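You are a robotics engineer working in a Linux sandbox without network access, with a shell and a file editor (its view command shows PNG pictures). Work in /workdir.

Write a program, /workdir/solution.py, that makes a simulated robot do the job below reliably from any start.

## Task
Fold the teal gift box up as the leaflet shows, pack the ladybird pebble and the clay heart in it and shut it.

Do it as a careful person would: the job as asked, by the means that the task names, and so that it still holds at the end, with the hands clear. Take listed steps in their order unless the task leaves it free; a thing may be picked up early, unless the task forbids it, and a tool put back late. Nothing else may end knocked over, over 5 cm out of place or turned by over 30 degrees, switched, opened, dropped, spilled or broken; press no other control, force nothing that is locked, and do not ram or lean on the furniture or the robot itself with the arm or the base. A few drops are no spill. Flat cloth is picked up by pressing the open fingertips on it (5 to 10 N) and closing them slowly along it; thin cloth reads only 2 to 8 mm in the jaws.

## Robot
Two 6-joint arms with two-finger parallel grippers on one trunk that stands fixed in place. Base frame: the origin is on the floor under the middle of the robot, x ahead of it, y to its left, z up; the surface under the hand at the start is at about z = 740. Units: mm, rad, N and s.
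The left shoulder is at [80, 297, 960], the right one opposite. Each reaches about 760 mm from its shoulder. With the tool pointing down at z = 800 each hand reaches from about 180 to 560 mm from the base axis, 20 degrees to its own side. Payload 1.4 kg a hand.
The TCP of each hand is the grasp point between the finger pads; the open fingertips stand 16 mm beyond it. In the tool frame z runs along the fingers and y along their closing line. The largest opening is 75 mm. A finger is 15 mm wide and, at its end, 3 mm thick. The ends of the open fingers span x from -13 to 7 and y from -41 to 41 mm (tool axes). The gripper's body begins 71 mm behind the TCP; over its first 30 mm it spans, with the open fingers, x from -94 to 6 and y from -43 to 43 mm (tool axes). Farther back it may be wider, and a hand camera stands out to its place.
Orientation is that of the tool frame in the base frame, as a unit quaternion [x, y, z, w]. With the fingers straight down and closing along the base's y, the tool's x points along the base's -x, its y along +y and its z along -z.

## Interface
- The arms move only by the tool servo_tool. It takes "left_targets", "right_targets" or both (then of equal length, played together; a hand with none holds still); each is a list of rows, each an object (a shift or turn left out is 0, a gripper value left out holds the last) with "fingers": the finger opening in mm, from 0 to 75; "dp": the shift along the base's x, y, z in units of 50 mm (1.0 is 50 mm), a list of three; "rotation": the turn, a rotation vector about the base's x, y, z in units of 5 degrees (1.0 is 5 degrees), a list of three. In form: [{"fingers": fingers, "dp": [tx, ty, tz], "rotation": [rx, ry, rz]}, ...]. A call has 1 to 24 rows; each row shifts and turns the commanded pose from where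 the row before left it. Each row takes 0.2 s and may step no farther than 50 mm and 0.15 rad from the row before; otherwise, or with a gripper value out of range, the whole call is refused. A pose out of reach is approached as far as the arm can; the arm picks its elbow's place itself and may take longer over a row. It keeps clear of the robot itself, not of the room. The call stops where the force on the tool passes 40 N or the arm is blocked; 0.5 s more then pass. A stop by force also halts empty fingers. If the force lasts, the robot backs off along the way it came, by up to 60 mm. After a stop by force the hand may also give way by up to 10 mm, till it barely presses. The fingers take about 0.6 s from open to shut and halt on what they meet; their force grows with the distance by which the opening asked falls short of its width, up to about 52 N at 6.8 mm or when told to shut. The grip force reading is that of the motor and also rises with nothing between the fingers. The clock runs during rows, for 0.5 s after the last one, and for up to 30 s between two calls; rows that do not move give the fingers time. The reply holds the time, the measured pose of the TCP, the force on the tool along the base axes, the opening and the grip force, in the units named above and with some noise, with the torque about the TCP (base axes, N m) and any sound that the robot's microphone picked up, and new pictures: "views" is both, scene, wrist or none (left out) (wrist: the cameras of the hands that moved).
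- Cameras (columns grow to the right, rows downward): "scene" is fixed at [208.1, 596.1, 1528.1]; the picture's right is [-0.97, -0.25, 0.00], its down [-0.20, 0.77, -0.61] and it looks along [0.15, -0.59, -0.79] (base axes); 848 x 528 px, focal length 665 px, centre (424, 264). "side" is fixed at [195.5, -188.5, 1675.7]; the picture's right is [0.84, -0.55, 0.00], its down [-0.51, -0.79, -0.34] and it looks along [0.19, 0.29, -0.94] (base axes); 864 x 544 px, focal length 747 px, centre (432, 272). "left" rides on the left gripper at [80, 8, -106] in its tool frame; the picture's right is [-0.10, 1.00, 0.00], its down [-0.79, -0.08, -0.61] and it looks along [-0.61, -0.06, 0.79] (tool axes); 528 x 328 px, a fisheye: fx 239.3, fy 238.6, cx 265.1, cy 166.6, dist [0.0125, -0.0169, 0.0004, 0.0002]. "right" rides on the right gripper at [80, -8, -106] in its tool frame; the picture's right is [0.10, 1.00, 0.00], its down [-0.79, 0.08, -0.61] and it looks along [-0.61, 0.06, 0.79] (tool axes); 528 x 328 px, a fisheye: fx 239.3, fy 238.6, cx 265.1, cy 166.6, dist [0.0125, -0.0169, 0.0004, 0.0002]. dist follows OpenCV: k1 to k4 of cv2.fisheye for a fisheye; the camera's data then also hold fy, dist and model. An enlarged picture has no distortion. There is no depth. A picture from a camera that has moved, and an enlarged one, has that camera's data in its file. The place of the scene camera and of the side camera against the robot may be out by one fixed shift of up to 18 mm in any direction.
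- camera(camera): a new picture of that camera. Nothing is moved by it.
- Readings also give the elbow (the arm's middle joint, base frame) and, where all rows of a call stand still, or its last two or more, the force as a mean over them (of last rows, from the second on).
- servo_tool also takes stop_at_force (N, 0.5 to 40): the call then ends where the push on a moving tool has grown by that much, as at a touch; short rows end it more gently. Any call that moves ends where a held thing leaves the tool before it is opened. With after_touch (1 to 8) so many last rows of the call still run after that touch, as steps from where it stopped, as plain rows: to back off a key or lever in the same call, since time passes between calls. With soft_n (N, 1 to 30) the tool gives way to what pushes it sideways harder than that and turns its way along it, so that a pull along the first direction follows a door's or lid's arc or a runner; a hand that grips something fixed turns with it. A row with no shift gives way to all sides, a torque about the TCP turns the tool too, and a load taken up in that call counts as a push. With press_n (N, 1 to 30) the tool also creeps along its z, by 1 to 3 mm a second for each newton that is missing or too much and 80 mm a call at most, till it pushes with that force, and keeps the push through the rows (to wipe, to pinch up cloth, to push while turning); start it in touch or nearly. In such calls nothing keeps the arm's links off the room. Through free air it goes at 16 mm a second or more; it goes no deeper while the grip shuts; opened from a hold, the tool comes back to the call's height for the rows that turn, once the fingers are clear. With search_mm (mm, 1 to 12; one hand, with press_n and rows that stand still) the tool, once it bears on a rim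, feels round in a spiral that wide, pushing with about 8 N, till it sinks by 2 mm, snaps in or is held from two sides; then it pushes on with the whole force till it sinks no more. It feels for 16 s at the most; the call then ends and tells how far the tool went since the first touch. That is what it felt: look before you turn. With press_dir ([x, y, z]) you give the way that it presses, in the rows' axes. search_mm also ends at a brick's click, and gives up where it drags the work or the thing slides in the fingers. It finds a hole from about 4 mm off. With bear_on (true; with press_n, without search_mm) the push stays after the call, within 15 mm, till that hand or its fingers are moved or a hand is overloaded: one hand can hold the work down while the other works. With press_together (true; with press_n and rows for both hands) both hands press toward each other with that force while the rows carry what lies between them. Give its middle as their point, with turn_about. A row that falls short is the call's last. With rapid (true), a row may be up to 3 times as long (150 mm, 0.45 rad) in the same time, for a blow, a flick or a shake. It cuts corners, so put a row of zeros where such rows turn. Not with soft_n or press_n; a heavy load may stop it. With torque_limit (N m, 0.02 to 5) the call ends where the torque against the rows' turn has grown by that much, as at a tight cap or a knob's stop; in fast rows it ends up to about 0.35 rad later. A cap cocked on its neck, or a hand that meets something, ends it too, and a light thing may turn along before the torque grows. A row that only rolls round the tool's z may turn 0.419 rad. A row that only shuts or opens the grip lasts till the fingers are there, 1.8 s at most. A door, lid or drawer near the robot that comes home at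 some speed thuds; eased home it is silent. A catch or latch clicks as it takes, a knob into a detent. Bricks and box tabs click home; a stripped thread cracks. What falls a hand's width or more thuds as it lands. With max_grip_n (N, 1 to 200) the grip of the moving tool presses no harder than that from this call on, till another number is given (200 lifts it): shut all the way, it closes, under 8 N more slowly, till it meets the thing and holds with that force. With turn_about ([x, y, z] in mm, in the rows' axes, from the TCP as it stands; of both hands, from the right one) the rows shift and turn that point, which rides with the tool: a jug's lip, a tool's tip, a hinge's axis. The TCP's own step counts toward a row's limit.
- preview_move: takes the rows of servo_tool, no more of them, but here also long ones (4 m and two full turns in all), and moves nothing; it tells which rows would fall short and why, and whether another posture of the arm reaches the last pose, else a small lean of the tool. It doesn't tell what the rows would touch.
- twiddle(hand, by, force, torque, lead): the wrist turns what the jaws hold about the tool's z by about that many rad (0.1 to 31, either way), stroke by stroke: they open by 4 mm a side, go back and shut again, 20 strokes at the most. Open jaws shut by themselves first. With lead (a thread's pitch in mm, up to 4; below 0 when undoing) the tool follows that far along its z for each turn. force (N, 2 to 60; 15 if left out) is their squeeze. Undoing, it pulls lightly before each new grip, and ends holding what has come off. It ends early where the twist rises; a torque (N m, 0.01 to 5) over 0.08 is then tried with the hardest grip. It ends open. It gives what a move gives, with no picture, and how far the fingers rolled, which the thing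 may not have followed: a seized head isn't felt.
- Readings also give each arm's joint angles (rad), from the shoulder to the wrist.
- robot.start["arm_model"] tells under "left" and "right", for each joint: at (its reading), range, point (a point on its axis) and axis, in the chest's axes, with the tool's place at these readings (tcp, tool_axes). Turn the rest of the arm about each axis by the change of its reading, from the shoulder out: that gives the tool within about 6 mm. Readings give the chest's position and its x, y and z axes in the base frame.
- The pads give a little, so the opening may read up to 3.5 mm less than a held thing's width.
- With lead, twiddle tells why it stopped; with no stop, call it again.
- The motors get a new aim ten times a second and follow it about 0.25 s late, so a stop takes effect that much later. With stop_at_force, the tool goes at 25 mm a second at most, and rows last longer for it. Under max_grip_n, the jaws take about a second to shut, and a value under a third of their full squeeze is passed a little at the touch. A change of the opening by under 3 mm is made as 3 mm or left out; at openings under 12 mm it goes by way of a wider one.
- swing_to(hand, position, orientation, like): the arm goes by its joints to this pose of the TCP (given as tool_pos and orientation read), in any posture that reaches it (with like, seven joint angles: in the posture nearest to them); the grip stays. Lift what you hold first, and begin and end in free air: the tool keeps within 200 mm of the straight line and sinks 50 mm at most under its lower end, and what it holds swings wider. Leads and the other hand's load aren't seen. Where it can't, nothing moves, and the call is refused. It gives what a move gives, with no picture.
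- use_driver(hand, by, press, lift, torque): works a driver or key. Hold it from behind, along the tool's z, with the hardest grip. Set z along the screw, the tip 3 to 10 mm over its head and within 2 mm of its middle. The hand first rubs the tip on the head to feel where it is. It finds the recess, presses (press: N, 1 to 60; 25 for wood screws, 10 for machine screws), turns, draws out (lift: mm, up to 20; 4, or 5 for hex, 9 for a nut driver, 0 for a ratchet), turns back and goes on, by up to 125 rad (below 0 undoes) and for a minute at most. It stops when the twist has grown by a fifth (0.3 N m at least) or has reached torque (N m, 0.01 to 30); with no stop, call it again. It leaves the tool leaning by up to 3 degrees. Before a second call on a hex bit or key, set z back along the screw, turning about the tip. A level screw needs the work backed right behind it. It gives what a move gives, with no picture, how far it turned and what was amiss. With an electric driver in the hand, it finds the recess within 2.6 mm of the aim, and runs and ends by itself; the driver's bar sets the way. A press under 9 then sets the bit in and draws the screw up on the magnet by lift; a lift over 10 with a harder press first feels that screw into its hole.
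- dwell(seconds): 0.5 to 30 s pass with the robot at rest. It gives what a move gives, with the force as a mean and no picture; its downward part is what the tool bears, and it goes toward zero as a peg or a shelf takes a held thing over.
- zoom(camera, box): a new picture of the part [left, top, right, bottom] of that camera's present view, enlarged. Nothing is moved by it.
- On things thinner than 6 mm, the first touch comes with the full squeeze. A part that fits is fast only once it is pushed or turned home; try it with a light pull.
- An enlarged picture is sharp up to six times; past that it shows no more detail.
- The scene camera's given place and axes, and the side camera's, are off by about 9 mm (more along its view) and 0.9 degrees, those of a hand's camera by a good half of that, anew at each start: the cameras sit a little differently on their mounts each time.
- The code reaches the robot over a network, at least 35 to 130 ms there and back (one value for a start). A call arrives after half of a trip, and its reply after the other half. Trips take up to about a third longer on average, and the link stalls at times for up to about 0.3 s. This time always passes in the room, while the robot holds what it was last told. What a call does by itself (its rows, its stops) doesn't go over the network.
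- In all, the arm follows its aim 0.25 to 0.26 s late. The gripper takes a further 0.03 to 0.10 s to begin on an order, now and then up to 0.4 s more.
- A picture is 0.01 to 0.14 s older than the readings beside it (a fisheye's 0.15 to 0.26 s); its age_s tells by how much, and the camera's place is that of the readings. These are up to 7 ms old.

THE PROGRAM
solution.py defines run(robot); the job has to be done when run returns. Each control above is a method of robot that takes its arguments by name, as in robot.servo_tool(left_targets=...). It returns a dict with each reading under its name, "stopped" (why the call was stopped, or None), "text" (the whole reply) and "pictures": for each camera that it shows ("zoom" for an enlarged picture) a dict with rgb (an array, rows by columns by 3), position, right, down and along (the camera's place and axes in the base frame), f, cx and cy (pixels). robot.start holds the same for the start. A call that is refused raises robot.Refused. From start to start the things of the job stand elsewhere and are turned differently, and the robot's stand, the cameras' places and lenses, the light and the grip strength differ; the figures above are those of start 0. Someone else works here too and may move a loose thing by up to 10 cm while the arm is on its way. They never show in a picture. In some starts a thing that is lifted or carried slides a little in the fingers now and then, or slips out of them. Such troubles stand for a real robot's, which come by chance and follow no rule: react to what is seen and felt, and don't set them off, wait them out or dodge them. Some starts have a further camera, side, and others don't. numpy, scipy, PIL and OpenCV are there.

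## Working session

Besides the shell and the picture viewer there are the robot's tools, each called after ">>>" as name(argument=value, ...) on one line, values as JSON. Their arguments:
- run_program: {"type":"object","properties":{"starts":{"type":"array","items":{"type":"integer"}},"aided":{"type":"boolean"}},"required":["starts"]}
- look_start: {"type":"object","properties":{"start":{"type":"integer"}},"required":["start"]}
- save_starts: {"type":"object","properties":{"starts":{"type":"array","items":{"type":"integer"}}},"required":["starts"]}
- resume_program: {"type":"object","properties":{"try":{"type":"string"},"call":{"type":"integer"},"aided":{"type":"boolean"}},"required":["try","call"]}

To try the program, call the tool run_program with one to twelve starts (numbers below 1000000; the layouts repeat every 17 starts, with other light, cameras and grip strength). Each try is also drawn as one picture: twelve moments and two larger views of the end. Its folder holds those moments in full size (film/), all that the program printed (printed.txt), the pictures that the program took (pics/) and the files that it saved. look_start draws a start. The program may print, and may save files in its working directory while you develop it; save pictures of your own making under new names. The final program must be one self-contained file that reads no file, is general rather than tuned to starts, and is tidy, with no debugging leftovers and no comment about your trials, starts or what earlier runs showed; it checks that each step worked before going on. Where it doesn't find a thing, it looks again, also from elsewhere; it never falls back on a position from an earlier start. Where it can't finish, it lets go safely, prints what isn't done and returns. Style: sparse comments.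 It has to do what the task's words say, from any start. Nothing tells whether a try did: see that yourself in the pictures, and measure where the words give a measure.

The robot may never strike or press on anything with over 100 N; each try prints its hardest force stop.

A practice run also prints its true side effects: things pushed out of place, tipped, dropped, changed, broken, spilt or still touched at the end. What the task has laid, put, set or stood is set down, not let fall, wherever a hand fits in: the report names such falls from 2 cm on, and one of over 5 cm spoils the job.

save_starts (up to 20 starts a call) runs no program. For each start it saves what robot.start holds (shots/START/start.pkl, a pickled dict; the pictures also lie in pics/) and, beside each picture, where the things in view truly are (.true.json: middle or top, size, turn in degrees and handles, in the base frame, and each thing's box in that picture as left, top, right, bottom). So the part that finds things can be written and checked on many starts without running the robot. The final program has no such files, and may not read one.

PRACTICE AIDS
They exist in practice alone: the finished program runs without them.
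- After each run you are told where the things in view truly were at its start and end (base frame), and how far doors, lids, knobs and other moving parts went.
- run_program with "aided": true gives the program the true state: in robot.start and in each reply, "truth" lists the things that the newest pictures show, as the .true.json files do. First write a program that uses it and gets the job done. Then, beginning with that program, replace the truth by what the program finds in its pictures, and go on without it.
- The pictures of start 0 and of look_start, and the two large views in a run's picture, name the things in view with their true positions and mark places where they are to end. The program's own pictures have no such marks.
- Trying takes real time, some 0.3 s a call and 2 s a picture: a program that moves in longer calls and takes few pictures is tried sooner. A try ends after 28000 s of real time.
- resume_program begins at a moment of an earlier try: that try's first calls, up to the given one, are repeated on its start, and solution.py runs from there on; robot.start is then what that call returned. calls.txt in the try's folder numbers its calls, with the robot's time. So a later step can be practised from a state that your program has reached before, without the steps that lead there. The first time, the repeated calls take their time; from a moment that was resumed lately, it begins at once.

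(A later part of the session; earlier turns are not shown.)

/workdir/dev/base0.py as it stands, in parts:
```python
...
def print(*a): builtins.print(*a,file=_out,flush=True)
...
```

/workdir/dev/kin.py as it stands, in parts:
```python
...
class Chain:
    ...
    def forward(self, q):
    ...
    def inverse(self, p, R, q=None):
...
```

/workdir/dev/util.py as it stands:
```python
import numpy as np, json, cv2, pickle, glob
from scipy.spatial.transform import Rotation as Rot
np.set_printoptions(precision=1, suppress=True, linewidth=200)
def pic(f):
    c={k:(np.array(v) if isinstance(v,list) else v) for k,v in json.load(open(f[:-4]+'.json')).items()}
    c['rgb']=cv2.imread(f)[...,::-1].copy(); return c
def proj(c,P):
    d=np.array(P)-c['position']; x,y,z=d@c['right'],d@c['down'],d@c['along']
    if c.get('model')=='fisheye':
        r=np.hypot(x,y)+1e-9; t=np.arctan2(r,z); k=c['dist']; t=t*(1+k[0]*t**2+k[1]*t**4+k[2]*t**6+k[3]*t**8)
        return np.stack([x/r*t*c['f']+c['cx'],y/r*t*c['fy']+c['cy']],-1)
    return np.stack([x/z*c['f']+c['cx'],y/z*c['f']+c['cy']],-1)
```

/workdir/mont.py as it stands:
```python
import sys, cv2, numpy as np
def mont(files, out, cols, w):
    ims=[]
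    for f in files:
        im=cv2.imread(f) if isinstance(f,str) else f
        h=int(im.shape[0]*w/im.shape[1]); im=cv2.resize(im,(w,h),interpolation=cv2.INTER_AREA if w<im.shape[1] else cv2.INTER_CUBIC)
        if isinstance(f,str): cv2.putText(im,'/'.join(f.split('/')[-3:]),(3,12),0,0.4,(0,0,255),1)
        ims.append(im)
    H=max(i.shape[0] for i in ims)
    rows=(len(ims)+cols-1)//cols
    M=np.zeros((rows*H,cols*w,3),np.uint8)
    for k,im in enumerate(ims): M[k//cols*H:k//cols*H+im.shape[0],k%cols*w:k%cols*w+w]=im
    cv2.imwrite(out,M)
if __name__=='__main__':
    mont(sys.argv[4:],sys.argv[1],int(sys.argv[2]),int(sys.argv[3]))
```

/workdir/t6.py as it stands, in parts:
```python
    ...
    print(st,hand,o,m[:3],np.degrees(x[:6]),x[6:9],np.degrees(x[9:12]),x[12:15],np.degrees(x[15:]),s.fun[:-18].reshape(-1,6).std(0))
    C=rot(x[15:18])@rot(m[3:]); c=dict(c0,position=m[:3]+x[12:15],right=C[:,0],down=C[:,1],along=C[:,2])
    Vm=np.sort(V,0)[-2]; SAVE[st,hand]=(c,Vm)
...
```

View /workdir/v/m.png

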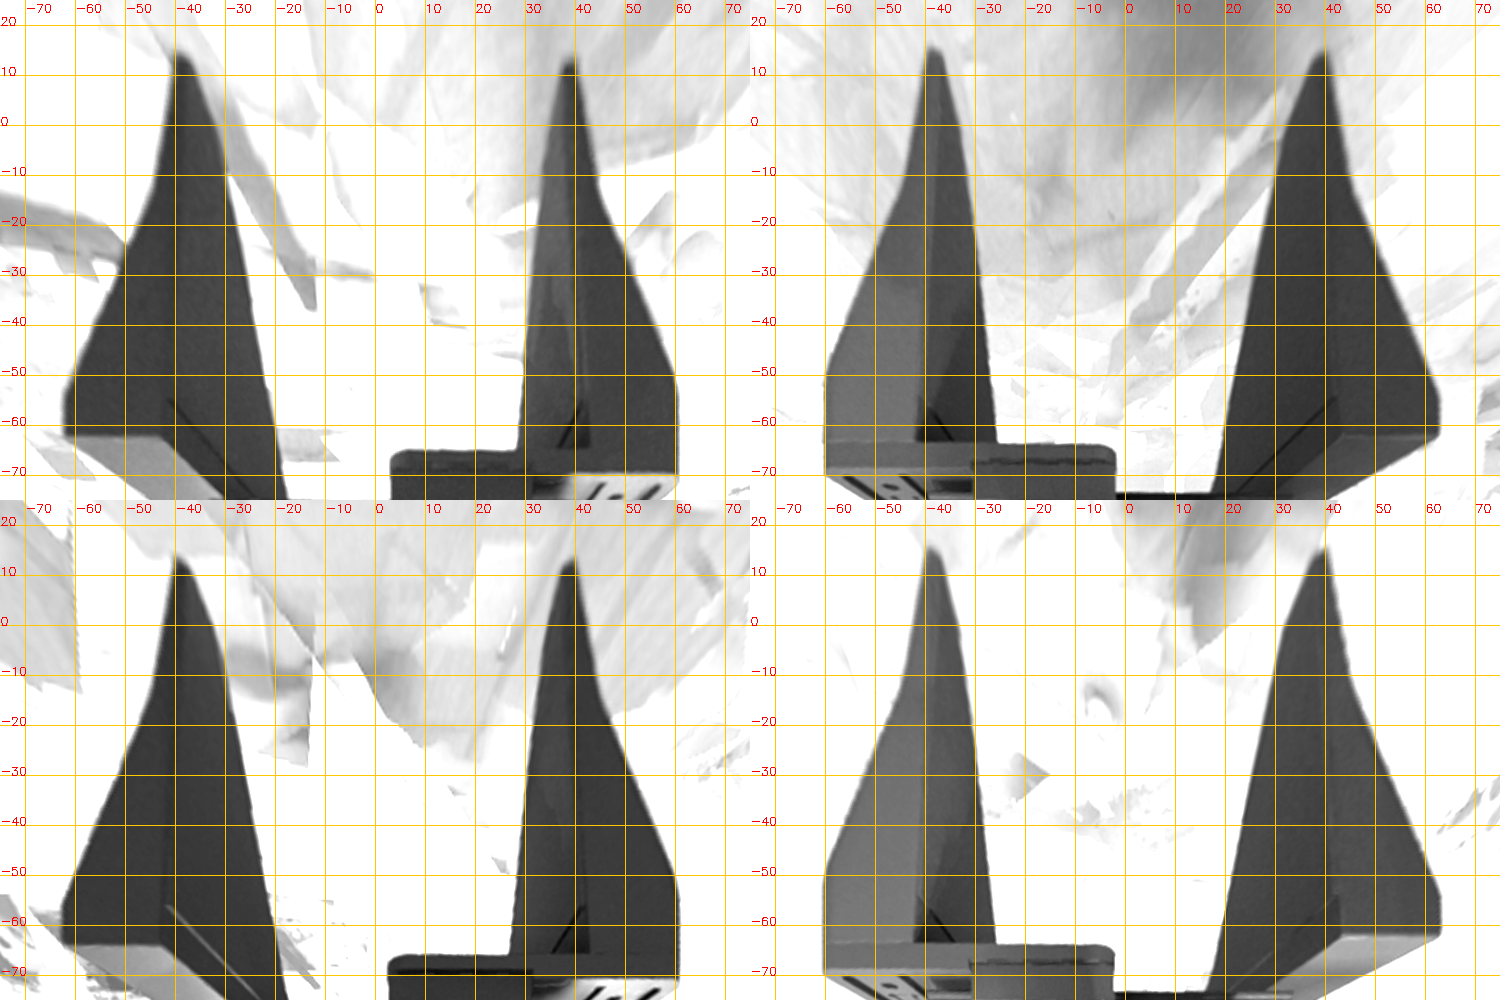

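```bash
cd /workdir; cat > t7.py <<'E'
import sys; sys.path.insert(0,'dev')
from track0 import *
np.set_printoptions(precision=2)
start=pickle.load(open('shots/7/start.pkl','rb'))
for run,st in (('003_start7',7),('004_start7',7),('004_start15',15)):
  L=pickle.load(open(f'runs/{run}/log.pkl','rb'))
  for h in ('left','right'):
    ch=Chain(start['arm_model'][h],np.array([0,0,960.])); E=[];T=[]
    for l in L:
        r=l['r']
        if h+'_tool_pos' not in r or r['stopped']: continue
        p=np.array(r[h+'_tool_pos']); R=Rot.from_quat(r[h+'_orientation']).as_matrix(); q=np.array(r[h+'_joint angles'])[[0,1,3,4,5,6]]
        q,_=ch.inverse(p,R,q); qc,_=ch.inverse(*l['cmd'][h],q); tp,tR,pts,ax=ch.forward(q)
        tau=np.cross(ax,tp-pts)@r[h+'_wrist_force']/1000+ax@r[h+'_moment']
        E.append(qc-q);T.append(tau)
        if run[:3]=='003' and l['n']>3: print(h,np.degrees(qc-q),tau)
    E=np.array(E);T=np.array(T); print(run,h,'kp',[round(float(-np.polyfit(E[:,j],T[:,j],1)[0]),1) for j in range(6)],'min',np.degrees(E.min(0)),'max',np.degrees(E.max(0)))
E
python3 t7.py
```

```text
left [-0.12 -0.45  0.49 -0.25  0.08 -0.35] [-0.03 -0.39 -1.18 -0.65 -0.08  0.06]
left [-0.2  -0.09  0.06 -0.19  0.08 -0.43] [ 0.24 -0.1  -0.3  -0.15 -0.26  0.12]
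left [-0.12  0.32 -0.43 -0.11  0.08 -0.35] [ 0.33  0.1   0.55  0.42 -0.22  0.06]
left [-0.09  0.57 -0.64 -0.04  0.04 -0.31] [ 0.34  0.11  1.25  1.08 -0.25  0.03]
left [-0.1   0.53 -0.58 -0.02  0.15 -0.33] [ 0.05  0.38  1.51  1.05 -0.01  0.  ]
left [-0.17  0.41 -0.36 -0.01  0.11 -0.4 ] [ 0.16  0.3   1.18  0.79 -0.09 -0.01]
left [-0.12  0.42 -0.36  0.08  0.07 -0.35] [ 0.25  0.59  2.04  1.34 -0.09 -0.02]
left [ 0.08  0.53  0.78 -1.19 -0.08 -0.34] [ 0.44 -0.72 -0.75 -0.4  -0.18  0.14]
left [ 0.04  0.54  0.78 -1.23 -0.19 -0.25] [ 0.33 -0.78 -0.66 -0.41 -0.14  0.1 ]
003_start7 left kp [-53.8, -14.7, 114.2, -54.3, -6.8, -3.1] min [-0.2  -0.47 -0.64 -1.23 -0.19 -0.43] max [ 0.08  0.57  0.78  0.08  0.15 -0.25]
right [ 0.29 -0.41  0.26 -0.11  0.33  0.52] [-0.34 -0.27 -1.   -0.56  0.15 -0.04]
right [ 0.28 -0.45 -0.06  0.15  0.36  0.4 ] [-0.32 -0.03 -0.6  -0.58  0.15 -0.04]
right [ 0.27 -0.38 -0.55  0.53  0.26  0.39] [ 0.07  0.49  0.07 -0.41 -0.03  0.01]
right [ 0.23 -0.54 -0.55  0.44  0.22  0.35] [-0.27  0.5   0.22 -0.28  0.2  -0.04]
right [ 0.24 -0.26 -0.7   0.57  0.26  0.36] [-0.19  0.48  0.98  0.42  0.16 -0.09]
right [ 0.26 -0.29 -0.73  0.52  0.29  0.38] [ 0.05  0.22  0.   -0.23 -0.04  0.01]
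right [ 0.23 -0.34 -0.57  0.51  0.26  0.35] [ 0.09  0.47  0.58  0.07 -0.03 -0.02]
right [0.49 0.07 0.39 0.05 0.55 0.35] [ 0.03 -1.02 -0.91 -0.57 -0.04  0.11]
right [0.49 0.05 0.37 0.1  0.55 0.35] [-0.25 -1.18 -0.99 -0.69  0.02  0.11]
003_start7 right kp [1.6, 117.6, 85.2, -55.9, 15.8, 16.7] min [ 0.23 -0.54 -0.73 -0.11  0.22  0.35] max [0.49 0.07 0.39 0.57 0.55 0.52]
004_start7 left kp [42.9, -14.7, 58.1, -5.9, 0.8, 4.6] min [-0.81 -1.04 -1.25 -0.66 -0.69 -0.86] max [0.05 0.95 0.6  0.89 0.65 0.22]
004_start7 right kp [36.6, -20.0, 109.0, -38.4, -9.7, 0.3] min [-0.5  -0.71 -0.96 -1.24 -0.72 -0.41] max [0.34 1.17 0.86 0.53 0.39 0.63]
004_start15 left kp [0.1, -6.8, 31.7, -33.4, -6.2, 0.1] min [-64.55  -6.53  -1.6   -0.57  -0.68 -64.78] max [0.29 1.42 4.75 1.32 0.57 0.8 ]
004_start15 right kp [16.6, -19.7, 65.0, -1.0, -7.7, 6.9] min [-0.48 -1.04 -1.26 -0.35 -1.08 -0.97] max [0.55 0.76 0.81 1.36 0.37 0.64]
```

```bash
cd /workdir; cat > dev/arm.py <<'E'
import numpy as np
import cv2
from scipy import ndimage as ndi
from scipy.spatial.transform import Rotation as Rot

HANDS = ("left", "right")
TABLE = 740.0
TIP = np.array([1.0, 0.0, 16.0])
DOWN = np.diag([-1.0, 1.0, -1.0])
STIFFNESS = np.array([80.0, 80.0, 80.0, 10.0, 10.0, 10.0])
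FRICTION = np.radians([0.25, 0.45, 0.55, 0.45, 0.3, 0.35])
SAG = np.radians([0, 0.05, 0.02, 0.45, 0.5, 0])


def rot(v):
    return cv2.Rodrigues(np.asarray(v, float))[0]


def rotvec(R):
    return Rot.from_matrix(R).as_rotvec()


def rx(deg):
    return rot([np.radians(deg), 0, 0])


def ry(deg):
    return rot([0, np.radians(deg), 0])


def rz(deg):
    return rot([0, 0, np.radians(deg)])


def unit(v):
    v = np.asarray(v, float)
    return v / np.linalg.norm(v, axis=-1, keepdims=True)


def frame(p=(0, 0, 0), R=np.eye(3)):
    T = np.eye(4)
    T[:3, :3], T[:3, 3] = R, p
    return T


def twist(x):
    return frame(x[:3], rot(x[3:6]))


def apply(T, P):
    return np.asarray(P, float) @ T[:3, :3].T + T[:3, 3]


inv = np.linalg.inv


class Arm:
    """Kinematics of one arm, as read by its motors and as it truly stands."""

    KEEP = [0, 1, 3, 4, 5, 6]

    def __init__(self, name, start):
        model, chest = start["arm_model"][name], np.array(start["chest position"])
        self.name = name
        self.at = np.array(model["at"])[self.KEEP]
        self.range = np.array(model["range"])[self.KEEP]
        self.point = np.array(model["point"])[self.KEEP] + chest
        self.axis = unit(np.array(model["axis"])[self.KEEP])
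        self.home = frame(model["tcp"] + chest, rot(rotvec(np.array(model["tool_axes"]).T)))
        self.errors = np.zeros(21)
        self.read(start)
        self.command = self.reading
        self.load = np.zeros(3)
        self.lead = np.zeros(6)
        self.aim_q = self.q

    def read(self, reply):
        get = lambda key: np.array(reply[f"{self.name}_{key}"])
        self.reading = frame(get("tool_pos"), Rot.from_quat(get("orientation")).as_matrix())
        self.q = self.solve(self.reading, get("joint angles")[self.KEEP], self.nominal)[0]
        self.opening, self.force = float(get("opening")), get("wrist_force")

    def nominal(self, q):
        R, t = np.eye(3), np.zeros(3)
        points, axes = np.empty((6, 3)), np.empty((6, 3))
        for j, (p, a) in enumerate(zip(self.point, self.axis)):
            points[j], axes[j] = R @ p + t, R @ a
            R = R @ rot(a * (q[j] - self.at[j]))
            t = points[j] - R @ p
        return frame(t, R) @ self.home, points, axes

    def true(self, q, errors=None):
        """The pose of the fingertips' middle, with the calibrated errors."""
        e = self.errors if errors is None else errors
        T, points, axes = self.nominal(q)
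        centres = np.array([points[0], points[1:3].mean(0), points[2:4].mean(0), points[4], points[5], apply(T, [-44, 0, -95])])
        weights = np.triu(np.ones((6, 6))) * np.array([0, 1.47, 0.98, 0.47, 0.4, 0.6]) * 9.81e-3
        lever = weights @ centres - weights.sum(1)[:, None] * points
        torque = axes[:, 1] * lever[:, 0] - axes[:, 0] * lever[:, 1]
        T, points, axes = self.nominal(q + e[:6] + SAG * torque)
        base = frame(self.point[0]) @ twist(e[6:12]) @ frame(-self.point[0])
        return base @ T @ frame(TIP + e[18:21]), apply(base, points), axes @ base[:3, :3].T

    def solve(self, goal, q, model):
        for _ in range(50):
            T, points, axes = model(q)
            miss = np.r_[goal[:3, 3] - T[:3, 3], 200 * rotvec(goal[:3, :3] @ T[:3, :3].T)]
            if np.linalg.norm(miss) < 0.03:
                break
            J = np.c_[np.cross(axes, T[:3, 3] - points), 200 * axes]
            step = np.linalg.solve(J @ J.T + 20 * np.eye(6), J @ miss)
            q = np.clip(q + step * min(1, 0.4 / np.abs(step).max()), *self.range.T)
        return q, np.linalg.norm(miss)

    @property
    def pose(self):
        return self.true(self.q)[0]

    @property
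    def aim(self):
        return self.true(self.aim_q)[0]

    def row(self, goal, load):
        """The servo row that brings the tips to goal, pushing there with load."""
        q, miss = self.solve(goal, self.aim_q, self.true)
        if miss > 3: print('  MISS', self.name, round(miss), goal[:3, 3], np.degrees(q))
        self.lead = np.clip(self.lead + 2 * (q - self.aim_q), -FRICTION, FRICTION)
        self.aim_q, self.load = q, load
        T, points, axes = self.true(q)
        torque = np.cross(axes, T[:3, 3] - points) @ load / 1000
        old, self.command = self.command, self.nominal(q + LEAD * self.lead + torque / STIFFNESS)[0]
        turn = np.degrees(rotvec(self.command[:3, :3] @ old[:3, :3].T))
        return {"dp": ((self.command - old)[:3, 3] / 50).tolist(), "rotation": (turn / 5).tolist()}

LEAD = 0.8

def blend(A, B, s):
    return frame(A[:3, 3] + s * (B - A)[:3, 3], rot(s * rotvec(B[:3, :3] @ A[:3, :3].T)) @ A[:3, :3])
E
cat > dev/base1.py <<'E'
import pickle, builtins
np.set_printoptions(precision=1, suppress=True, linewidth=200)
LOG=[]
_out=open('out.txt','w')
def print(*a): builtins.print(*a,file=_out,flush=True)
def tool(point, along, camera):
    z=unit(along); x=unit(np.array(camera,float)-z*(z@camera)); return frame(point,np.c_[x,np.cross(z,x),z])
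class Bot:
    def __init__(s, robot):
        s.r=robot; s.last=robot.start; s.n=0; s.truth={}; s.note(robot.start)
        s.arm={h:Arm(h,robot.start) for h in HANDS}
        for h in HANDS: s.arm[h].errors[:18]=CAL[h]
        s.cams=robot.start['pictures']; s.setbox()
    def setbox(s):
        t=s.truth['teal gift box']; s.box=frame([*t['centre'][:2],TABLE],rz(t['yaw']))
    def note(s,r):
        for t in r.get('truth',[]): s.truth[t['name'].replace('teal gift box ','')]=dict(t,n=s.n)
    def call(s,name,**kw):
        r=getattr(s.r,name)(**kw); s.n+=1
        if 'left_tool_pos' in r:
            s.last=r; s.moved=s.n
            for a in s.arm.values(): a.read(r)
        s.note(r)
        LOG.append(dict(n=s.n,name=name,arms={h:(a.q,a.aim_q,a.command,a.pose) for h,a in s.arm.items()},r={k:v for k,v in r.items() if k!='pictures'}))
        if r.get('stopped'): print('  stopped:',r['stopped'])
        for l in r['text'].split('\n'):
            if 'sound' in l or 'click' in l: print('  ',l)
        return r
    def go(s,left=None,right=None,step=25,turn=.12,fl=None,fr=None,still=0,**kw):
        """waypoints in the box frame: T or (T, load)"""
        paths={h:(p if isinstance(p,list) else [p]) for h,p in (('left',left),('right',right)) if p is not None}
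        rows={h:[] for h in paths}
        for k in range(max(map(len,paths.values()))):
            seg={}
            for h,p in paths.items():
                w=p[min(k,len(p)-1)]; T,F=w if isinstance(w,tuple) else (w,(0,0,0))
                seg[h]=(s.arm[h].aim,s.box@T,s.arm[h].load,s.box[:3,:3]@F)
            n=int(max(1,*[np.ceil(max((np.linalg.norm((B-A)[:3,3])+np.linalg.norm(G-F))/step,np.linalg.norm(rotvec(B[:3,:3]@A[:3,:3].T))/turn+np.linalg.norm(G-F)/5)) for A,B,F,G in seg.values()]))
            for h,(A,B,F,G) in seg.items(): rows[h]+=[s.arm[h].row(blend(A,B,(i+1)/n),F+(G-F)*(i+1)/n) for i in range(n)]
        for h in rows: rows[h]+=[dict(dp=[0,0,0]) for _ in range(still)]
        for h,f in (('left',fl),('right',fr)):
            if f is not None: rows[h][0]['fingers']=f
        N=len(next(iter(rows.values())))
        for i in range(0,N,24):
            k=dict(kw)
            if i+24<N: k.pop('views',None)
            r=s.call('servo_tool',**{h+'_targets':v[i:i+24] for h,v in rows.items()},**k)
            if r['stopped']:
                for h in rows: a=s.arm[h]; a.command=a.reading; a.aim_q=a.q; a.load=np.zeros(3)
                break
        return r
    def here(s,h): return inv(s.box)@s.arm[h].aim
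    def show(s,tag='',hands=HANDS):
        for h in hands:
            a=s.arm[h]; T=inv(s.box)@a.pose; G=inv(s.box)@a.aim; qc=a.solve(a.command,a.q,a.nominal)[0]
            print(s.n,tag,h[0],'p',T[:3,3],'err',(T-G)[:3,3],np.degrees(rotvec(T[:3,:3]@G[:3,:3].T)),'F',s.box[:3,:3].T@a.force,'o',a.opening,'dq',np.degrees(qc-a.q))
    def zoom(s,cam,p,w,tag=''):
        c=s.cams[cam]; d=apply(s.box,p)-c['position']; z=d@c['along']
        u=d@c['right']/z*c['f']+c['cx']; v=d@c['down']/z*c['f']+c['cy']; k=w/2*c['f']/z
        r=s.call('zoom',camera=cam,box=[int(u-k),int(v-k*.63),int(u+k),int(v+k*.63)]); s.save(r['pictures']['zoom'],tag); return r
    def cam(s,cam,tag=''):
        r=s.call('camera',camera=cam); s.save(r['pictures'][cam],tag); return r
    def save(s,p,tag): cv2.imwrite(f'p{s.n:03d}_{tag}.jpg',p['rgb'][...,::-1])
    def angles(s,tag=''):
        b=s.truth['teal gift box']; sh=lambda k:''.join(w[0] for w in k.split())
        print(s.n,tag,'box',b['centre'],b['yaw'],b['tilt'],' '.join(f"{sh(k)}={t['now']:.0f}" for k,t in sorted(s.truth.items()) if 'now' in t and t['n']>=s.moved and abs(t['now'])>0.9))
def run(robot):
    try: main(Bot(robot))
    finally: pickle.dump(LOG,open('log.pkl','wb'))
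E
python3 - <<'E'
s=open('t6.py').read()
s=s.replace("    C=rot(x[15:18])@rot(m[3:]); c=","    open(f'dev/cal{st}.py','w' if hand=='left' else 'a').write(('CAL={}\\n' if hand=='left' else '')+f'CAL[{hand!r}]={x.round(5).tolist()}\\n')\n    C=rot(x[15:18])@rot(m[3:]); c=")
open('t6.py','w').write(s)
E
python3 t6.py >/dev/null
cat > dev/e3.py <<'E'
def main(b):
    H=lambda z:tool([-10,0,z],[.3,0,-1],[0,-1,0])
    S=lambda x,z,t=0:tool([x,-25,z],[-np.sin(np.radians(t)),0,-np.cos(np.radians(t))],[0,-1,0])
    b.go(left=H(150),right=S(225,150),fl=0,fr=0); b.show('up')
    b.go(left=H(15),right=S(225,15)); b.show('near')
    for z in (9,6,3,0,-3):
        b.go(left=H(z+2.7),right=S(225,z),step=3); b.show(f'z{z}')
    for f in (5,10,15):
        b.go(left=(H(2.7),[0,0,-f]),right=(S(225,0),[0,0,-2]),step=3,still=3); b.show(f'f{f}')
    for x in (216,213,210,207,204):
        b.go(right=(S(x,0),[0,0,-1]),step=3,still=2); b.show(f'x{x}',['right'])
    b.cam('right'); b.zoom('side',[150,0,0],300); b.angles()
    for a in (3,6,10,15,20,30,40,50):
        r=np.radians(a)
        b.go(right=S(83+3+118*np.cos(r),118*np.sin(r)),step=3); b.show(f'a{a}',['right']); b.cam('right',f'a{a}'); b.angles()
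    b.go(right=S(250,100)); b.cam('right'); b.zoom('side',[150,0,0],300); b.angles()
    b.call('dwell',seconds=10); b.cam('right'); b.angles()
E
cat dev/arm.py dev/base1.py dev/cal7.py dev/e3.py > solution.py
cat > last.sh <<'E'
#!/bin/bash
d=$(ls -dt runs/*/ | head -1); echo $d; cat $d/out.txt; tail -5 $d/printed.txt; python3 mont.py v/m.png ${1:-4} ${2:-440} $d/p*.jpg
E
chmod +x last.sh
```

```text
(no output)
```

>>> run_program(starts=[7], aided=true)

```text
start 7: the program ran to its end; ended at 45 s after 38 calls; force stops 0; side effects: gift box is still touched; picture: runs/005_start7/film.png
truly, at the start (base frame, mm): teal gift box middle [364.0, -8.0, 741.0], turned -98.0 degrees; ladybird pebble middle [286.0, 249.0, 751.0], turned -126.0 degrees; teal gift box inside top [368.0, -8.0, 743.0], turned -98.0 degrees; clay heart middle [290.0, -398.0, 748.0], turned -104.0 degrees; teal gift box right inner wall middle [340.0, -187.0, 741.0], turned to -0.0 degrees (shut 90.0, open 0.0); teal gift box right wall top middle [345.0, -154.0, 741.0], turned to -0.0 degrees (shut 90.0, open 0.0); teal gift box right outer wall middle [349.0, -121.0, 741.0], turned to -0.0 degrees (shut 90.0, open 0.0); teal gift box right back ear middle [428.0, -118.0, 741.0], turned to 0.0 degrees (shut 90.0, open 0.0); teal gift box right lid wing middle [507.0, -122.0, 741.0], turned to 0.0 degrees (shut 90.0, open 0.0); teal gift box right front ear middle [273.0, -98.0, 741.0], turned to -0.0 degrees (shut 90.0, open 0.0); teal gift box left front ear middle [300.0, 103.0, 741.0], turned to -0.0 degrees (shut 90.0, open 0.0); teal gift box front wall middle [286.0, 3.0, 741.0], turned to 0.0 degrees (shut 90.0, open 0.0); teal gift box back wall middle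 [443.0, -18.0, 741.0], turned to -0.0 degrees (shut 90.0, open 0.0); teal gift box left outer wall middle [379.0, 105.0, 741.0], turned to -0.0 degrees (shut 90.0, open 0.0); teal gift box left wall top middle [384.0, 139.0, 741.0], turned to -0.0 degrees (shut 90.0, open 0.0); teal gift box lid middle [520.0, -28.0, 741.0], turned to -0.0 degrees (shut 90.0, open 0.0)
truly, at the end (base frame, mm): teal gift box middle [364.0, -8.0, 741.0], turned -98.0 degrees; ladybird pebble middle [286.0, 249.0, 751.0], turned -126.0 degrees; teal gift box inside top [368.0, -8.0, 743.0], turned -98.0 degrees; clay heart middle [290.0, -398.0, 748.0], turned -104.0 degrees; teal gift box front wall middle [286.0, 3.0, 741.0], turned to 0.0 degrees (shut 90.0, open 0.0); teal gift box back wall middle [443.0, -18.0, 741.0], turned to 0.0 degrees (shut 90.0, open 0.0); teal gift box left outer wall middle [379.0, 105.0, 741.0], turned to 0.0 degrees (shut 90.0, open 0.0); teal gift box left front ear middle [300.0, 103.0, 741.0], turned to 0.0 degrees (shut 90.0, open 0.0); teal gift box left back ear middle [455.0, 82.0, 741.0], turned to 0.0 degrees (shut 90.0, open 0.0); teal gift box right outer wall middle [349.0, -121.0, 741.0], turned to -0.0 degrees (shut 90.0, open 0.0); teal gift box right inner wall middle [340.0, -187.0, 743.0], turned to 1.0 degrees (shut 90.0, open 0.0); teal gift box left wall top middle [384.0, 139.0, 741.0], turned to -0.0 degrees (shut 90.0, open 0.0); teal gift box right front ear middle [273.0, -98.0, 741.0], turned to 0.0 degrees (shut 90.0, open 0.0); teal gift box right back ear middle [428.0, -118.0, 741.0], turned to 0.0 degrees (shut 90.0, open 0.0); teal gift box right wall top middle [345.0, -154.0, 742.0], turned to 0.8 degrees (shut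 90.0, open 0.0); teal gift box lid middle [520.0, -28.0, 741.0], turned to -0.0 degrees (shut 90.0, open 0.0)
truly, parts that move: teal gift box right inner wall turns from 90 (shut) to 0 (open) degrees: -0 at the start, -0 to 1.3 on the way, 1 at the end; teal gift box right wall top turns from 90 (shut) to 0 (open) degrees: -0 at the start, -0 to 1.6 on the way, 0.8 at the end; teal gift box right outer wall turns from 90 (shut) to 0 (open) degrees: -0 at the start, -0 to 3.1 on the way, -0 at the end; teal gift box right back ear turns from 90 (shut) to 0 (open) degrees: 0 at the start, 0 to 0 on the way, 0 at the end; teal gift box right lid wing turns from 90 (shut) to 0 (open) degrees: 0 at the start, 0 to 0 on the way, 0 at the end; teal gift box right front ear turns from 90 (shut) to 0 (open) degrees: -0 at the start, -0 to -0 on the way, 0 at the end; teal gift box left front ear turns from 90 (shut) to 0 (open) degrees: -0 at the start, -0 to -0 on the way, 0 at the end; teal gift box front wall turns from 90 (shut) to 0 (open) degrees: 0 at the start, 0 to 0 on the way, 0 at the end
```

```bash
cd /workdir; ./last.sh
```

```text
runs/005_start7/
1 up l p [-10.2   0.1 151. ] err [-0.2  0.1  1. ] [ 0.4 -0.  -0.1] F [-2.4 -6.9 -0.8] o 0.0 dq [-0.2  0.7 -0.7 -0.1 -0.4 -0.2]
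1 up r p [224.9 -25.5 149.3] err [-0.1 -0.5 -0.7] [-0.   0.   0.1] F [-0.1  3.9  1. ] o 0.0 dq [ 0.2 -0.4  0.3 -0.2  0.3  0.3]
2 near l p [-9.5  0.5 16.1] err [0.5 0.5 1.1] [ 0.4 -0.1 -0.1] F [-1.5 -4.3  2.9] o 0.0 dq [-0.   0.7  0.2 -0.  -0.2 -0. ]
2 near r p [225.1 -25.1  15.8] err [ 0.1 -0.1  0.8] [ 0.   0.1 -0. ] F [ 0.1 -0.8  2.4] o 0.0 dq [ 0.3  0.6  0.3 -0.4  0.4  0.3]
3 z9 l p [-9.4  0.5 13.3] err [0.6 0.5 1.6] [ 0.4 -0.1 -0.2] F [ 0.3 -0.3  1.8] o 0.0 dq [-0.1  0.7  0.3 -0.2 -0.2  0.1]
3 z9 r p [225.4 -25.5   9.4] err [ 0.4 -0.5  0.4] [ 0.  0. -0.] F [0.4 0.6 1.3] o 0.0 dq [ 0.2  0.6  0.2 -0.3  0.2  0.3]
4 z6 l p [-10.3  -0.5   9.8] err [-0.3 -0.5  1.1] [ 0.2 -0.  -0.1] F [-1.7 -3.9  1.9] o 0.0 dq [-0.   0.8 -0.  -0.1 -0.3  0. ]
4 z6 r p [225.4 -25.7   6.4] err [ 0.4 -0.7  0.4] [ 0.   0.1 -0. ] F [ 0.7 -0.   1.5] o 0.0 dq [ 0.3  0.6  0.2 -0.2  0.4  0.4]
5 z3 l p [-10.   -0.1   6.6] err [ 0.  -0.1  0.9] [ 0.2 -0.  -0.2] F [ 1.1 -0.7  2.1] o 0.0 dq [-0.   0.6  0.2 -0.2 -0.3  0.1]
5 z3 r p [225.6 -26.1   3. ] err [ 0.6 -1.1  0. ] [-0.2  0.  -0. ] F [-0.2 -0.9  1.8] o 0.0 dq [ 0.3  0.4  0.3 -0.4  0.3  0.3]
6 z0 l p [-9.8 -0.5  4.2] err [ 0.2 -0.5  1.5] [ 0.1 -0.  -0.1] F [-0.1  0.4  1.9] o 0.0 dq [-0.   0.7  0.2 -0.3 -0.2 -0. ]
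6 z0 r p [225.1 -26.    0.1] err [ 0.1 -1.   0.1] [0.  0.  0.1] F [0.7 0.8 3.4] o 0.0 dq [ 0.1  0.5  0.2 -0.2  0.2  0.3]
7 z-3 l p [-9.8 -0.5  3.9] err [ 0.2 -0.5  4.3] [ 0.1 -0.  -0.1] F [ 0.4 -0.6  3.4] o 0.0 dq [-0.   1.   0.3 -0.8 -0.2  0. ]
7 z-3 r p [225.  -25.9  -0.2] err [ 0.  -0.9  2.8] [ 0.   0.1 -0. ] F [ 1.1 -1.3  4.4] o 0.0 dq [ 0.2  1.1  0.2 -0.8  0.3  0.3]
8 f5 l p [-10.9  -0.6   3.3] err [-0.9 -0.6  0.6] [ 0.2  0.2 -0.2] F [-0.8 -2.4  3.4] o 0.0 dq [-0.   1.5  0.6  0.3  1.4 -0.2]
8 f5 r p [225.2 -26.1   0.3] err [ 0.2 -1.1  0.3] [ 0.1 -0.1 -0. ] F [1.3 0.8 1.3] o 0.0 dq [ 0.1  0.2  0.1 -0.   0.3  0.2]
9 f10 l p [-11.4  -0.6   2.1] err [-1.4 -0.6 -0.6] [ 0.2  0.4 -0.2] F [-0.1 -1.4  8.1] o 0.0 dq [-0.   2.8  1.4  0.1  3.2 -0.6]
9 f10 r p [225.2 -26.1   0.3] err [ 0.2 -1.1  0.3] [ 0.1 -0.1 -0. ] F [-0.2  0.1  1.1] o 0.0 dq [ 0.1  0.2  0.1 -0.   0.3  0.2]
10 f15 l p [-11.5  -1.    1.4] err [-1.5 -1.  -1.3] [ 0.2  0.5 -0.3] F [ 0.7 -0.  13.1] o 0.0 dq [-0.1  4.1  2.1 -0.   5.  -0.9]
10 f15 r p [225.2 -26.1   0.3] err [ 0.2 -1.1  0.3] [ 0.1 -0.1 -0. ] F [ 0.7 -0.3  0.2] o 0.0 dq [ 0.1  0.2  0.1 -0.   0.3  0.2]
11 x216 r p [217.9 -24.5   0.2] err [1.9 0.5 0.2] [ 0.3 -0.2  0.1] F [ 3.4 -2.2  1.5] o 0.0 dq [ 0.4  0.7 -0.6  0.3  0.1  0.6]
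12 x213 r p [216.  -24.9   0.3] err [3.  0.2 0.3] [ 0.3 -0.5  0.2] F [ 2.3 -2.1  2.8] o 0.0 dq [ 0.3  0.8 -0.6  0.2 -0.3  0.7]
13 x210 r p [212.1 -24.2   0.4] err [2.1 0.8 0.4] [ 0.5 -0.4  0.2] F [ 0.2 -2.6  1.9] o 0.0 dq [ 0.2  0.9 -0.6  0.3 -0.3  0.6]
14 x207 r p [211.8 -24.1   0.4] err [4.8 0.9 0.4] [ 0.3 -0.9  0.1] F [ 3.  -2.3  1.8] o 0.0 dq [ 0.5  0.7 -0.5 -0.1 -0.7  0.7]
15 x204 r p [211.6 -24.1   0.3] err [7.6 0.9 0.3] [ 0.2 -1.5  0.2] F [ 3.1 -2.4  3. ] o 0.0 dq [ 0.7  0.6 -0.4 -0.4 -1.2  1. ]
17  box [364.0, -8.0, 741.0] -98.0 0 
18 a3 r p [211.4 -24.1   4.3] err [ 7.5  0.9 -1.9] [ 0.  -1.9  0.3] F [ 1.5 -0.3 -2.9] o 0.0 dq [ 0.5 -0.9 -0.2 -0.1 -1.5  0.9]
19  box [364.0, -8.0, 741.0] -98.0 0 row=1
20 a6 r p [211.3 -24.5  10.8] err [ 7.9  0.5 -1.5] [-0.1 -1.8  0.2] F [ 1.6  0.8 -3.3] o 0.0 dq [ 0.6 -0.8 -0.3 -0.2 -1.4  0.9]
21  box [364.0, -8.0, 741.0] -98.0 0 riw=1 row=3 rwt=2
22 a10 r p [207.3 -25.8  18.4] err [ 5.1 -0.7 -2.1] [-0.3 -1.   0.4] F [ 1.2 -0.5 -2.2] o 0.0 dq [ 0.5 -0.8 -0.5  0.1 -0.6  1. ]
23  box [364.0, -8.0, 741.0] -98.0 0 riw=1
24 a15 r p [201.5 -25.   29. ] err [ 1.5  0.  -1.6] [-0.  -0.6 -0.1] F [ 1.5  0.9 -2.1] o 0.0 dq [ 0.2 -0.7 -0.4  0.4 -0.3  0.1]
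25  box [364.0, -8.0, 741.0] -98.0 0 riw=1
26 a20 r p [198.7 -25.1  39.2] err [ 1.8 -0.1 -1.2] [-0.  -0.6 -0.1] F [ 0.3  1.  -1.6] o 0.0 dq [ 0.2 -0.6 -0.4  0.3 -0.4  0.2]
27  box [364.0, -8.0, 741.0] -98.0 0 riw=1
28 a30 r p [189.8 -26.2  57.4] err [ 1.6 -1.2 -1.6] [-0.1 -0.6 -0.1] F [ 0.4 -0.4 -2.2] o 0.0 dq [ 0.1 -0.5 -0.7  0.5 -0.3  0.1]
29  box [364.0, -8.0, 741.0] -98.0 0 riw=1
30 a40 r p [178.  -25.6  74.2] err [ 1.6 -0.6 -1.6] [ 0.  -0.5 -0. ] F [ 1.1 -0.9 -2.2] o 0.0 dq [ 0.1 -0.5 -0.6  0.5 -0.4  0.2]
31  box [364.0, -8.0, 741.0] -98.0 0 riw=1
32 a50 r p [163.5 -25.2  89.5] err [ 1.7 -0.2 -0.9] [-0.1 -0.3 -0. ] F [ 0.5 -0.1 -1.4] o 0.0 dq [ 0.3 -0.5 -0.6  0.3 -0.2  0.4]
33  box [364.0, -8.0, 741.0] -98.0 0 riw=1
36  box [364.0, -8.0, 741.0] -98.0 0 riw=1
38  box [364.0, -8.0, 741.0] -98.0 0 riw=1
```

View /workdir/v/m.png

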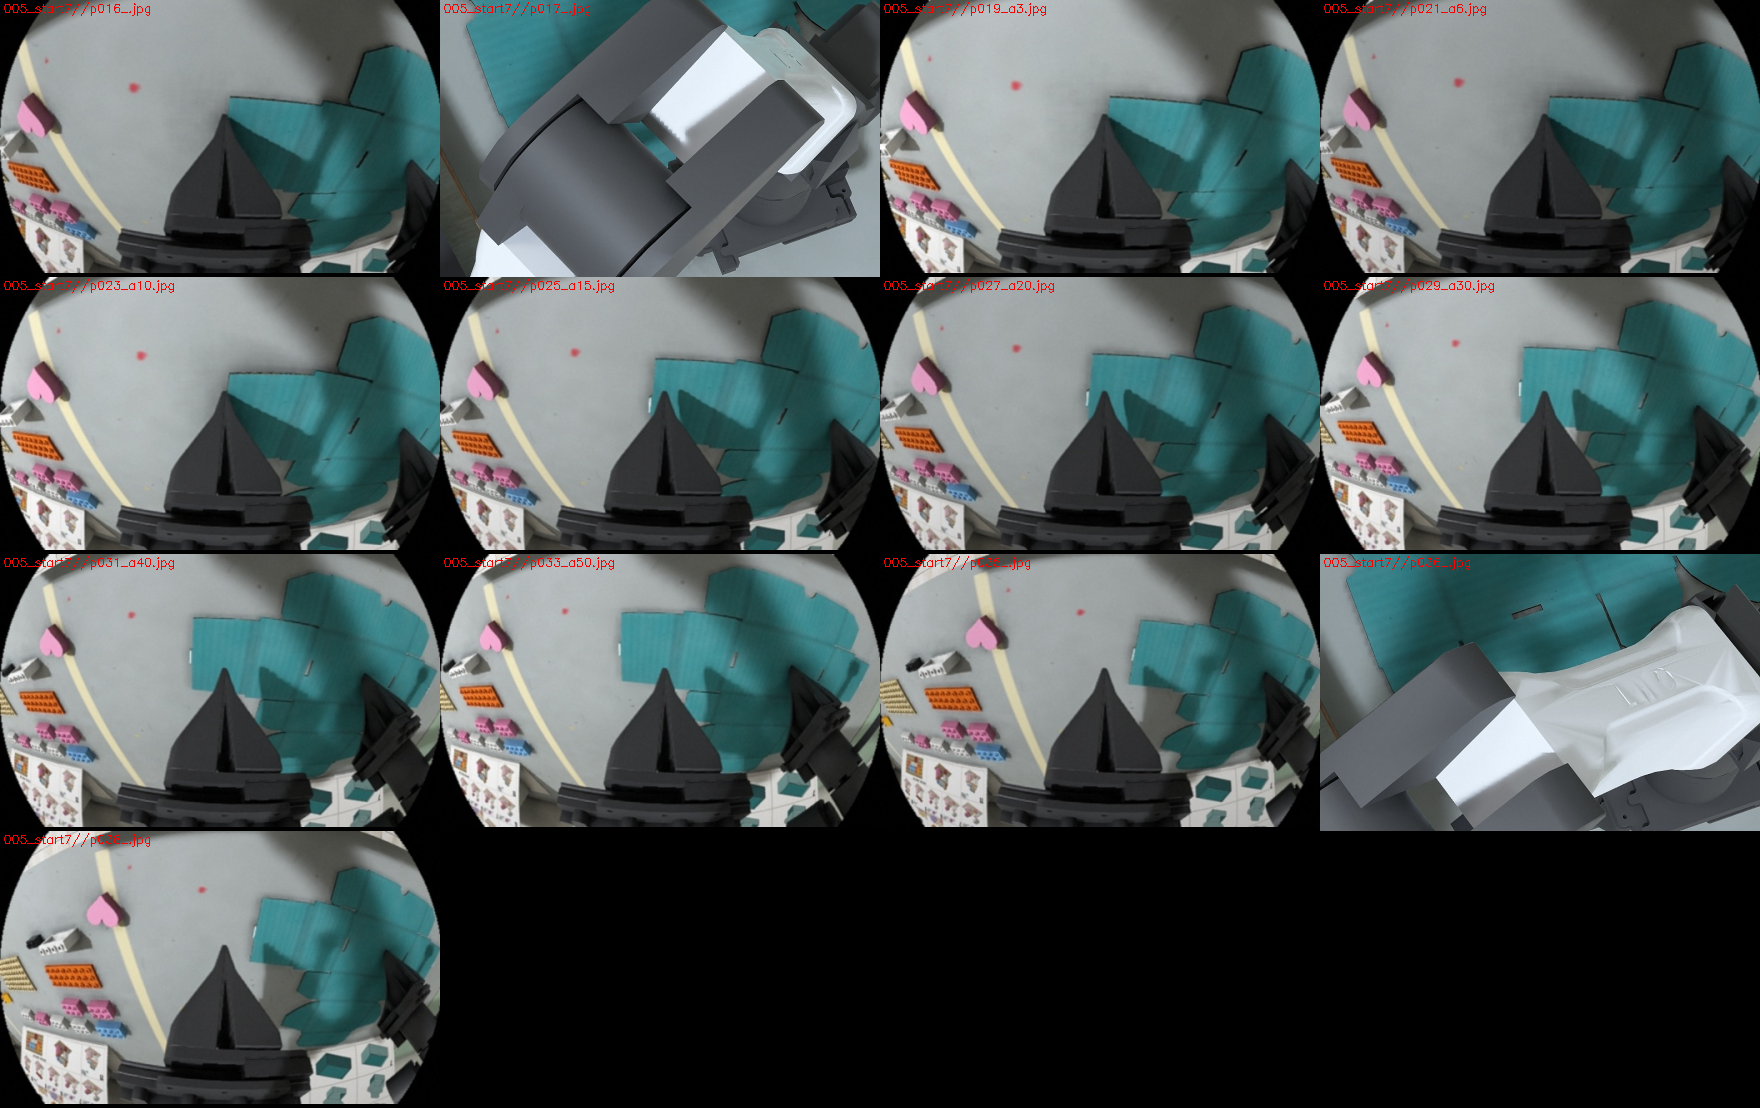

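```bash
cd /workdir; cat > dev/e3.py <<'E'
def main(b):
    H=lambda z:tool([-10,0,z],[.3,0,-1],[0,-1,0])
    S=lambda x,z,t=0:tool([x,-25,z],[-np.sin(np.radians(t)),0,-np.cos(np.radians(t))],[0,-1,0])
    b.go(left=H(150),right=S(225,150),fl=0,fr=0)
    b.go(left=H(15),right=S(225,15))
    b.go(left=[H(2.7),(H(2.7),[0,0,-15])],step=5)
    for t in (30,55):
        z=3*np.sin(np.radians(t))
        b.go(right=[S(225,15,t),S(222,z,t),(S(222,z,t),[0,0,-3]),(S(212,z,t),[-2,0,-3])],step=5); b.show(f't{t}',['right'])
        for f in (5,8,12):
            b.go(right=(S(212,z,t),[-f,0,-3]),step=2); b.show(f'f{f}',['right']); b.call('camera',camera='right'); b.angles()
        b.save(b.call('zoom',camera='right',box=[200,90,340,190])['pictures']['zoom'],f't{t}')
        b.go(right=[S(212,z,t),S(230,z+2,t)])
    b.setbox()
    b.go(right=[S(225,15),S(222,0),(S(222,0),[0,0,-1]),(S(212,0),[-2,0,-1]),(S(212,0),[-6,0,0])],step=5)
    for a in (5,10,15,20,30,40,50):
        r=np.radians(a)
        b.go(right=(S(83+2+127*np.cos(r),127*np.sin(r)),[-6*np.cos(r),0,-6*np.sin(r)]),step=5); b.show(f'a{a}',['right']); b.cam('right',f'a{a}'); b.angles()
    b.go(right=S(250,100)); b.cam('right'); b.angles()
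    b.call('dwell',seconds=10); b.cam('right'); b.angles()
E
cat dev/arm.py dev/base1.py dev/cal7.py dev/e3.py > solution.py
```

```text
(no output)
```

>>> run_program(starts=[7], aided=true)

```text
start 7: the program ran to its end; ended at 47 s after 40 calls; force stops 0; side effects: gift box is still touched; picture: runs/006_start7/film.png
truly, at the start (base frame, mm): teal gift box middle [364.0, -8.0, 741.0], turned -98.0 degrees; ladybird pebble middle [286.0, 249.0, 751.0], turned -126.0 degrees; teal gift box inside top [368.0, -8.0, 743.0], turned -98.0 degrees; clay heart middle [290.0, -398.0, 748.0], turned -104.0 degrees; teal gift box right inner wall middle [340.0, -187.0, 741.0], turned to -0.0 degrees (shut 90.0, open 0.0); teal gift box right wall top middle [345.0, -154.0, 741.0], turned to -0.0 degrees (shut 90.0, open 0.0); teal gift box right outer wall middle [349.0, -121.0, 741.0], turned to -0.0 degrees (shut 90.0, open 0.0); teal gift box right back ear middle [428.0, -118.0, 741.0], turned to 0.0 degrees (shut 90.0, open 0.0); teal gift box right lid wing middle [507.0, -122.0, 741.0], turned to 0.0 degrees (shut 90.0, open 0.0); teal gift box right front ear middle [273.0, -98.0, 741.0], turned to -0.0 degrees (shut 90.0, open 0.0); teal gift box left front ear middle [300.0, 103.0, 741.0], turned to -0.0 degrees (shut 90.0, open 0.0); teal gift box front wall middle [286.0, 3.0, 741.0], turned to 0.0 degrees (shut 90.0, open 0.0); teal gift box back wall middle [443.0, -18.0, 741.0], turned to -0.0 degrees (shut 90.0, open 0.0); teal gift box left outer wall middle [379.0, 105.0, 741.0], turned to -0.0 degrees (shut 90.0, open 0.0); teal gift box left wall top middle [384.0, 139.0, 741.0], turned to -0.0 degrees (shut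 90.0, open 0.0); teal gift box lid middle [520.0, -28.0, 741.0], turned to -0.0 degrees (shut 90.0, open 0.0)
truly, at the end (base frame, mm): teal gift box middle [365.0, -3.0, 741.0], turned -98.0 degrees; ladybird pebble middle [286.0, 249.0, 751.0], turned -126.0 degrees; teal gift box inside top [369.0, -4.0, 743.0], turned -98.0 degrees; clay heart middle [290.0, -398.0, 748.0], turned -104.0 degrees; teal gift box back wall middle [444.0, -15.0, 741.0], turned to 0.0 degrees (shut 90.0, open 0.0); teal gift box front wall middle [287.0, 9.0, 742.0], turned to 0.0 degrees (shut 90.0, open 0.0); teal gift box left outer wall middle [382.0, 110.0, 742.0], turned to 0.1 degrees (shut 90.0, open 0.0); teal gift box left back ear middle [458.0, 86.0, 742.0], turned to 0.0 degrees (shut 90.0, open 0.0); teal gift box left front ear middle [303.0, 109.0, 742.0], turned to 0.0 degrees (shut 90.0, open 0.0); teal gift box right outer wall middle [349.0, -116.0, 742.0], turned to 0.8 degrees (shut 90.0, open 0.0); teal gift box right inner wall middle [339.0, -182.0, 743.0], turned to -0.2 degrees (shut 90.0, open 0.0); teal gift box left wall top middle [387.0, 143.0, 742.0], turned to -0.0 degrees (shut 90.0, open 0.0); teal gift box right back ear middle [428.0, -115.0, 742.0], turned to 0.0 degrees (shut 90.0, open 0.0); teal gift box right front ear middle [273.0, -92.0, 742.0], turned to 0.0 degrees (shut 90.0, open 0.0); teal gift box right wall top middle [344.0, -149.0, 742.0], turned to 0.0 degrees (shut 90.0, open 0.0); teal gift box lid middle [521.0, -26.0, 741.0], turned to -0.0 degrees (shut 90.0, open 0.0)
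truly, parts that move: teal gift box right inner wall turns from 90 (shut) to 0 (open) degrees: -0 at the start, -0.2 to 12 on the way, -0.2 at the end; teal gift box right wall top turns from 90 (shut) to 0 (open) degrees: -0 at the start, -0.1 to 12.4 on the way, 0 at the end; teal gift box right outer wall turns from 90 (shut) to 0 (open) degrees: -0 at the start, -0 to 6.8 on the way, 0.8 at the end; teal gift box right back ear turns from 90 (shut) to 0 (open) degrees: 0 at the start, 0 to 0 on the way, 0 at the end; teal gift box right lid wing turns from 90 (shut) to 0 (open) degrees: 0 at the start, 0 to 0 on the way, 0 at the end; teal gift box right front ear turns from 90 (shut) to 0 (open) degrees: -0 at the start, -0 to -0 on the way, 0 at the end; teal gift box left front ear turns from 90 (shut) to 0 (open) degrees: -0 at the start, -0 to -0 on the way, 0 at the end; teal gift box front wall turns from 90 (shut) to 0 (open) degrees: 0 at the start, 0 to 0 on the way, 0 at the end
```

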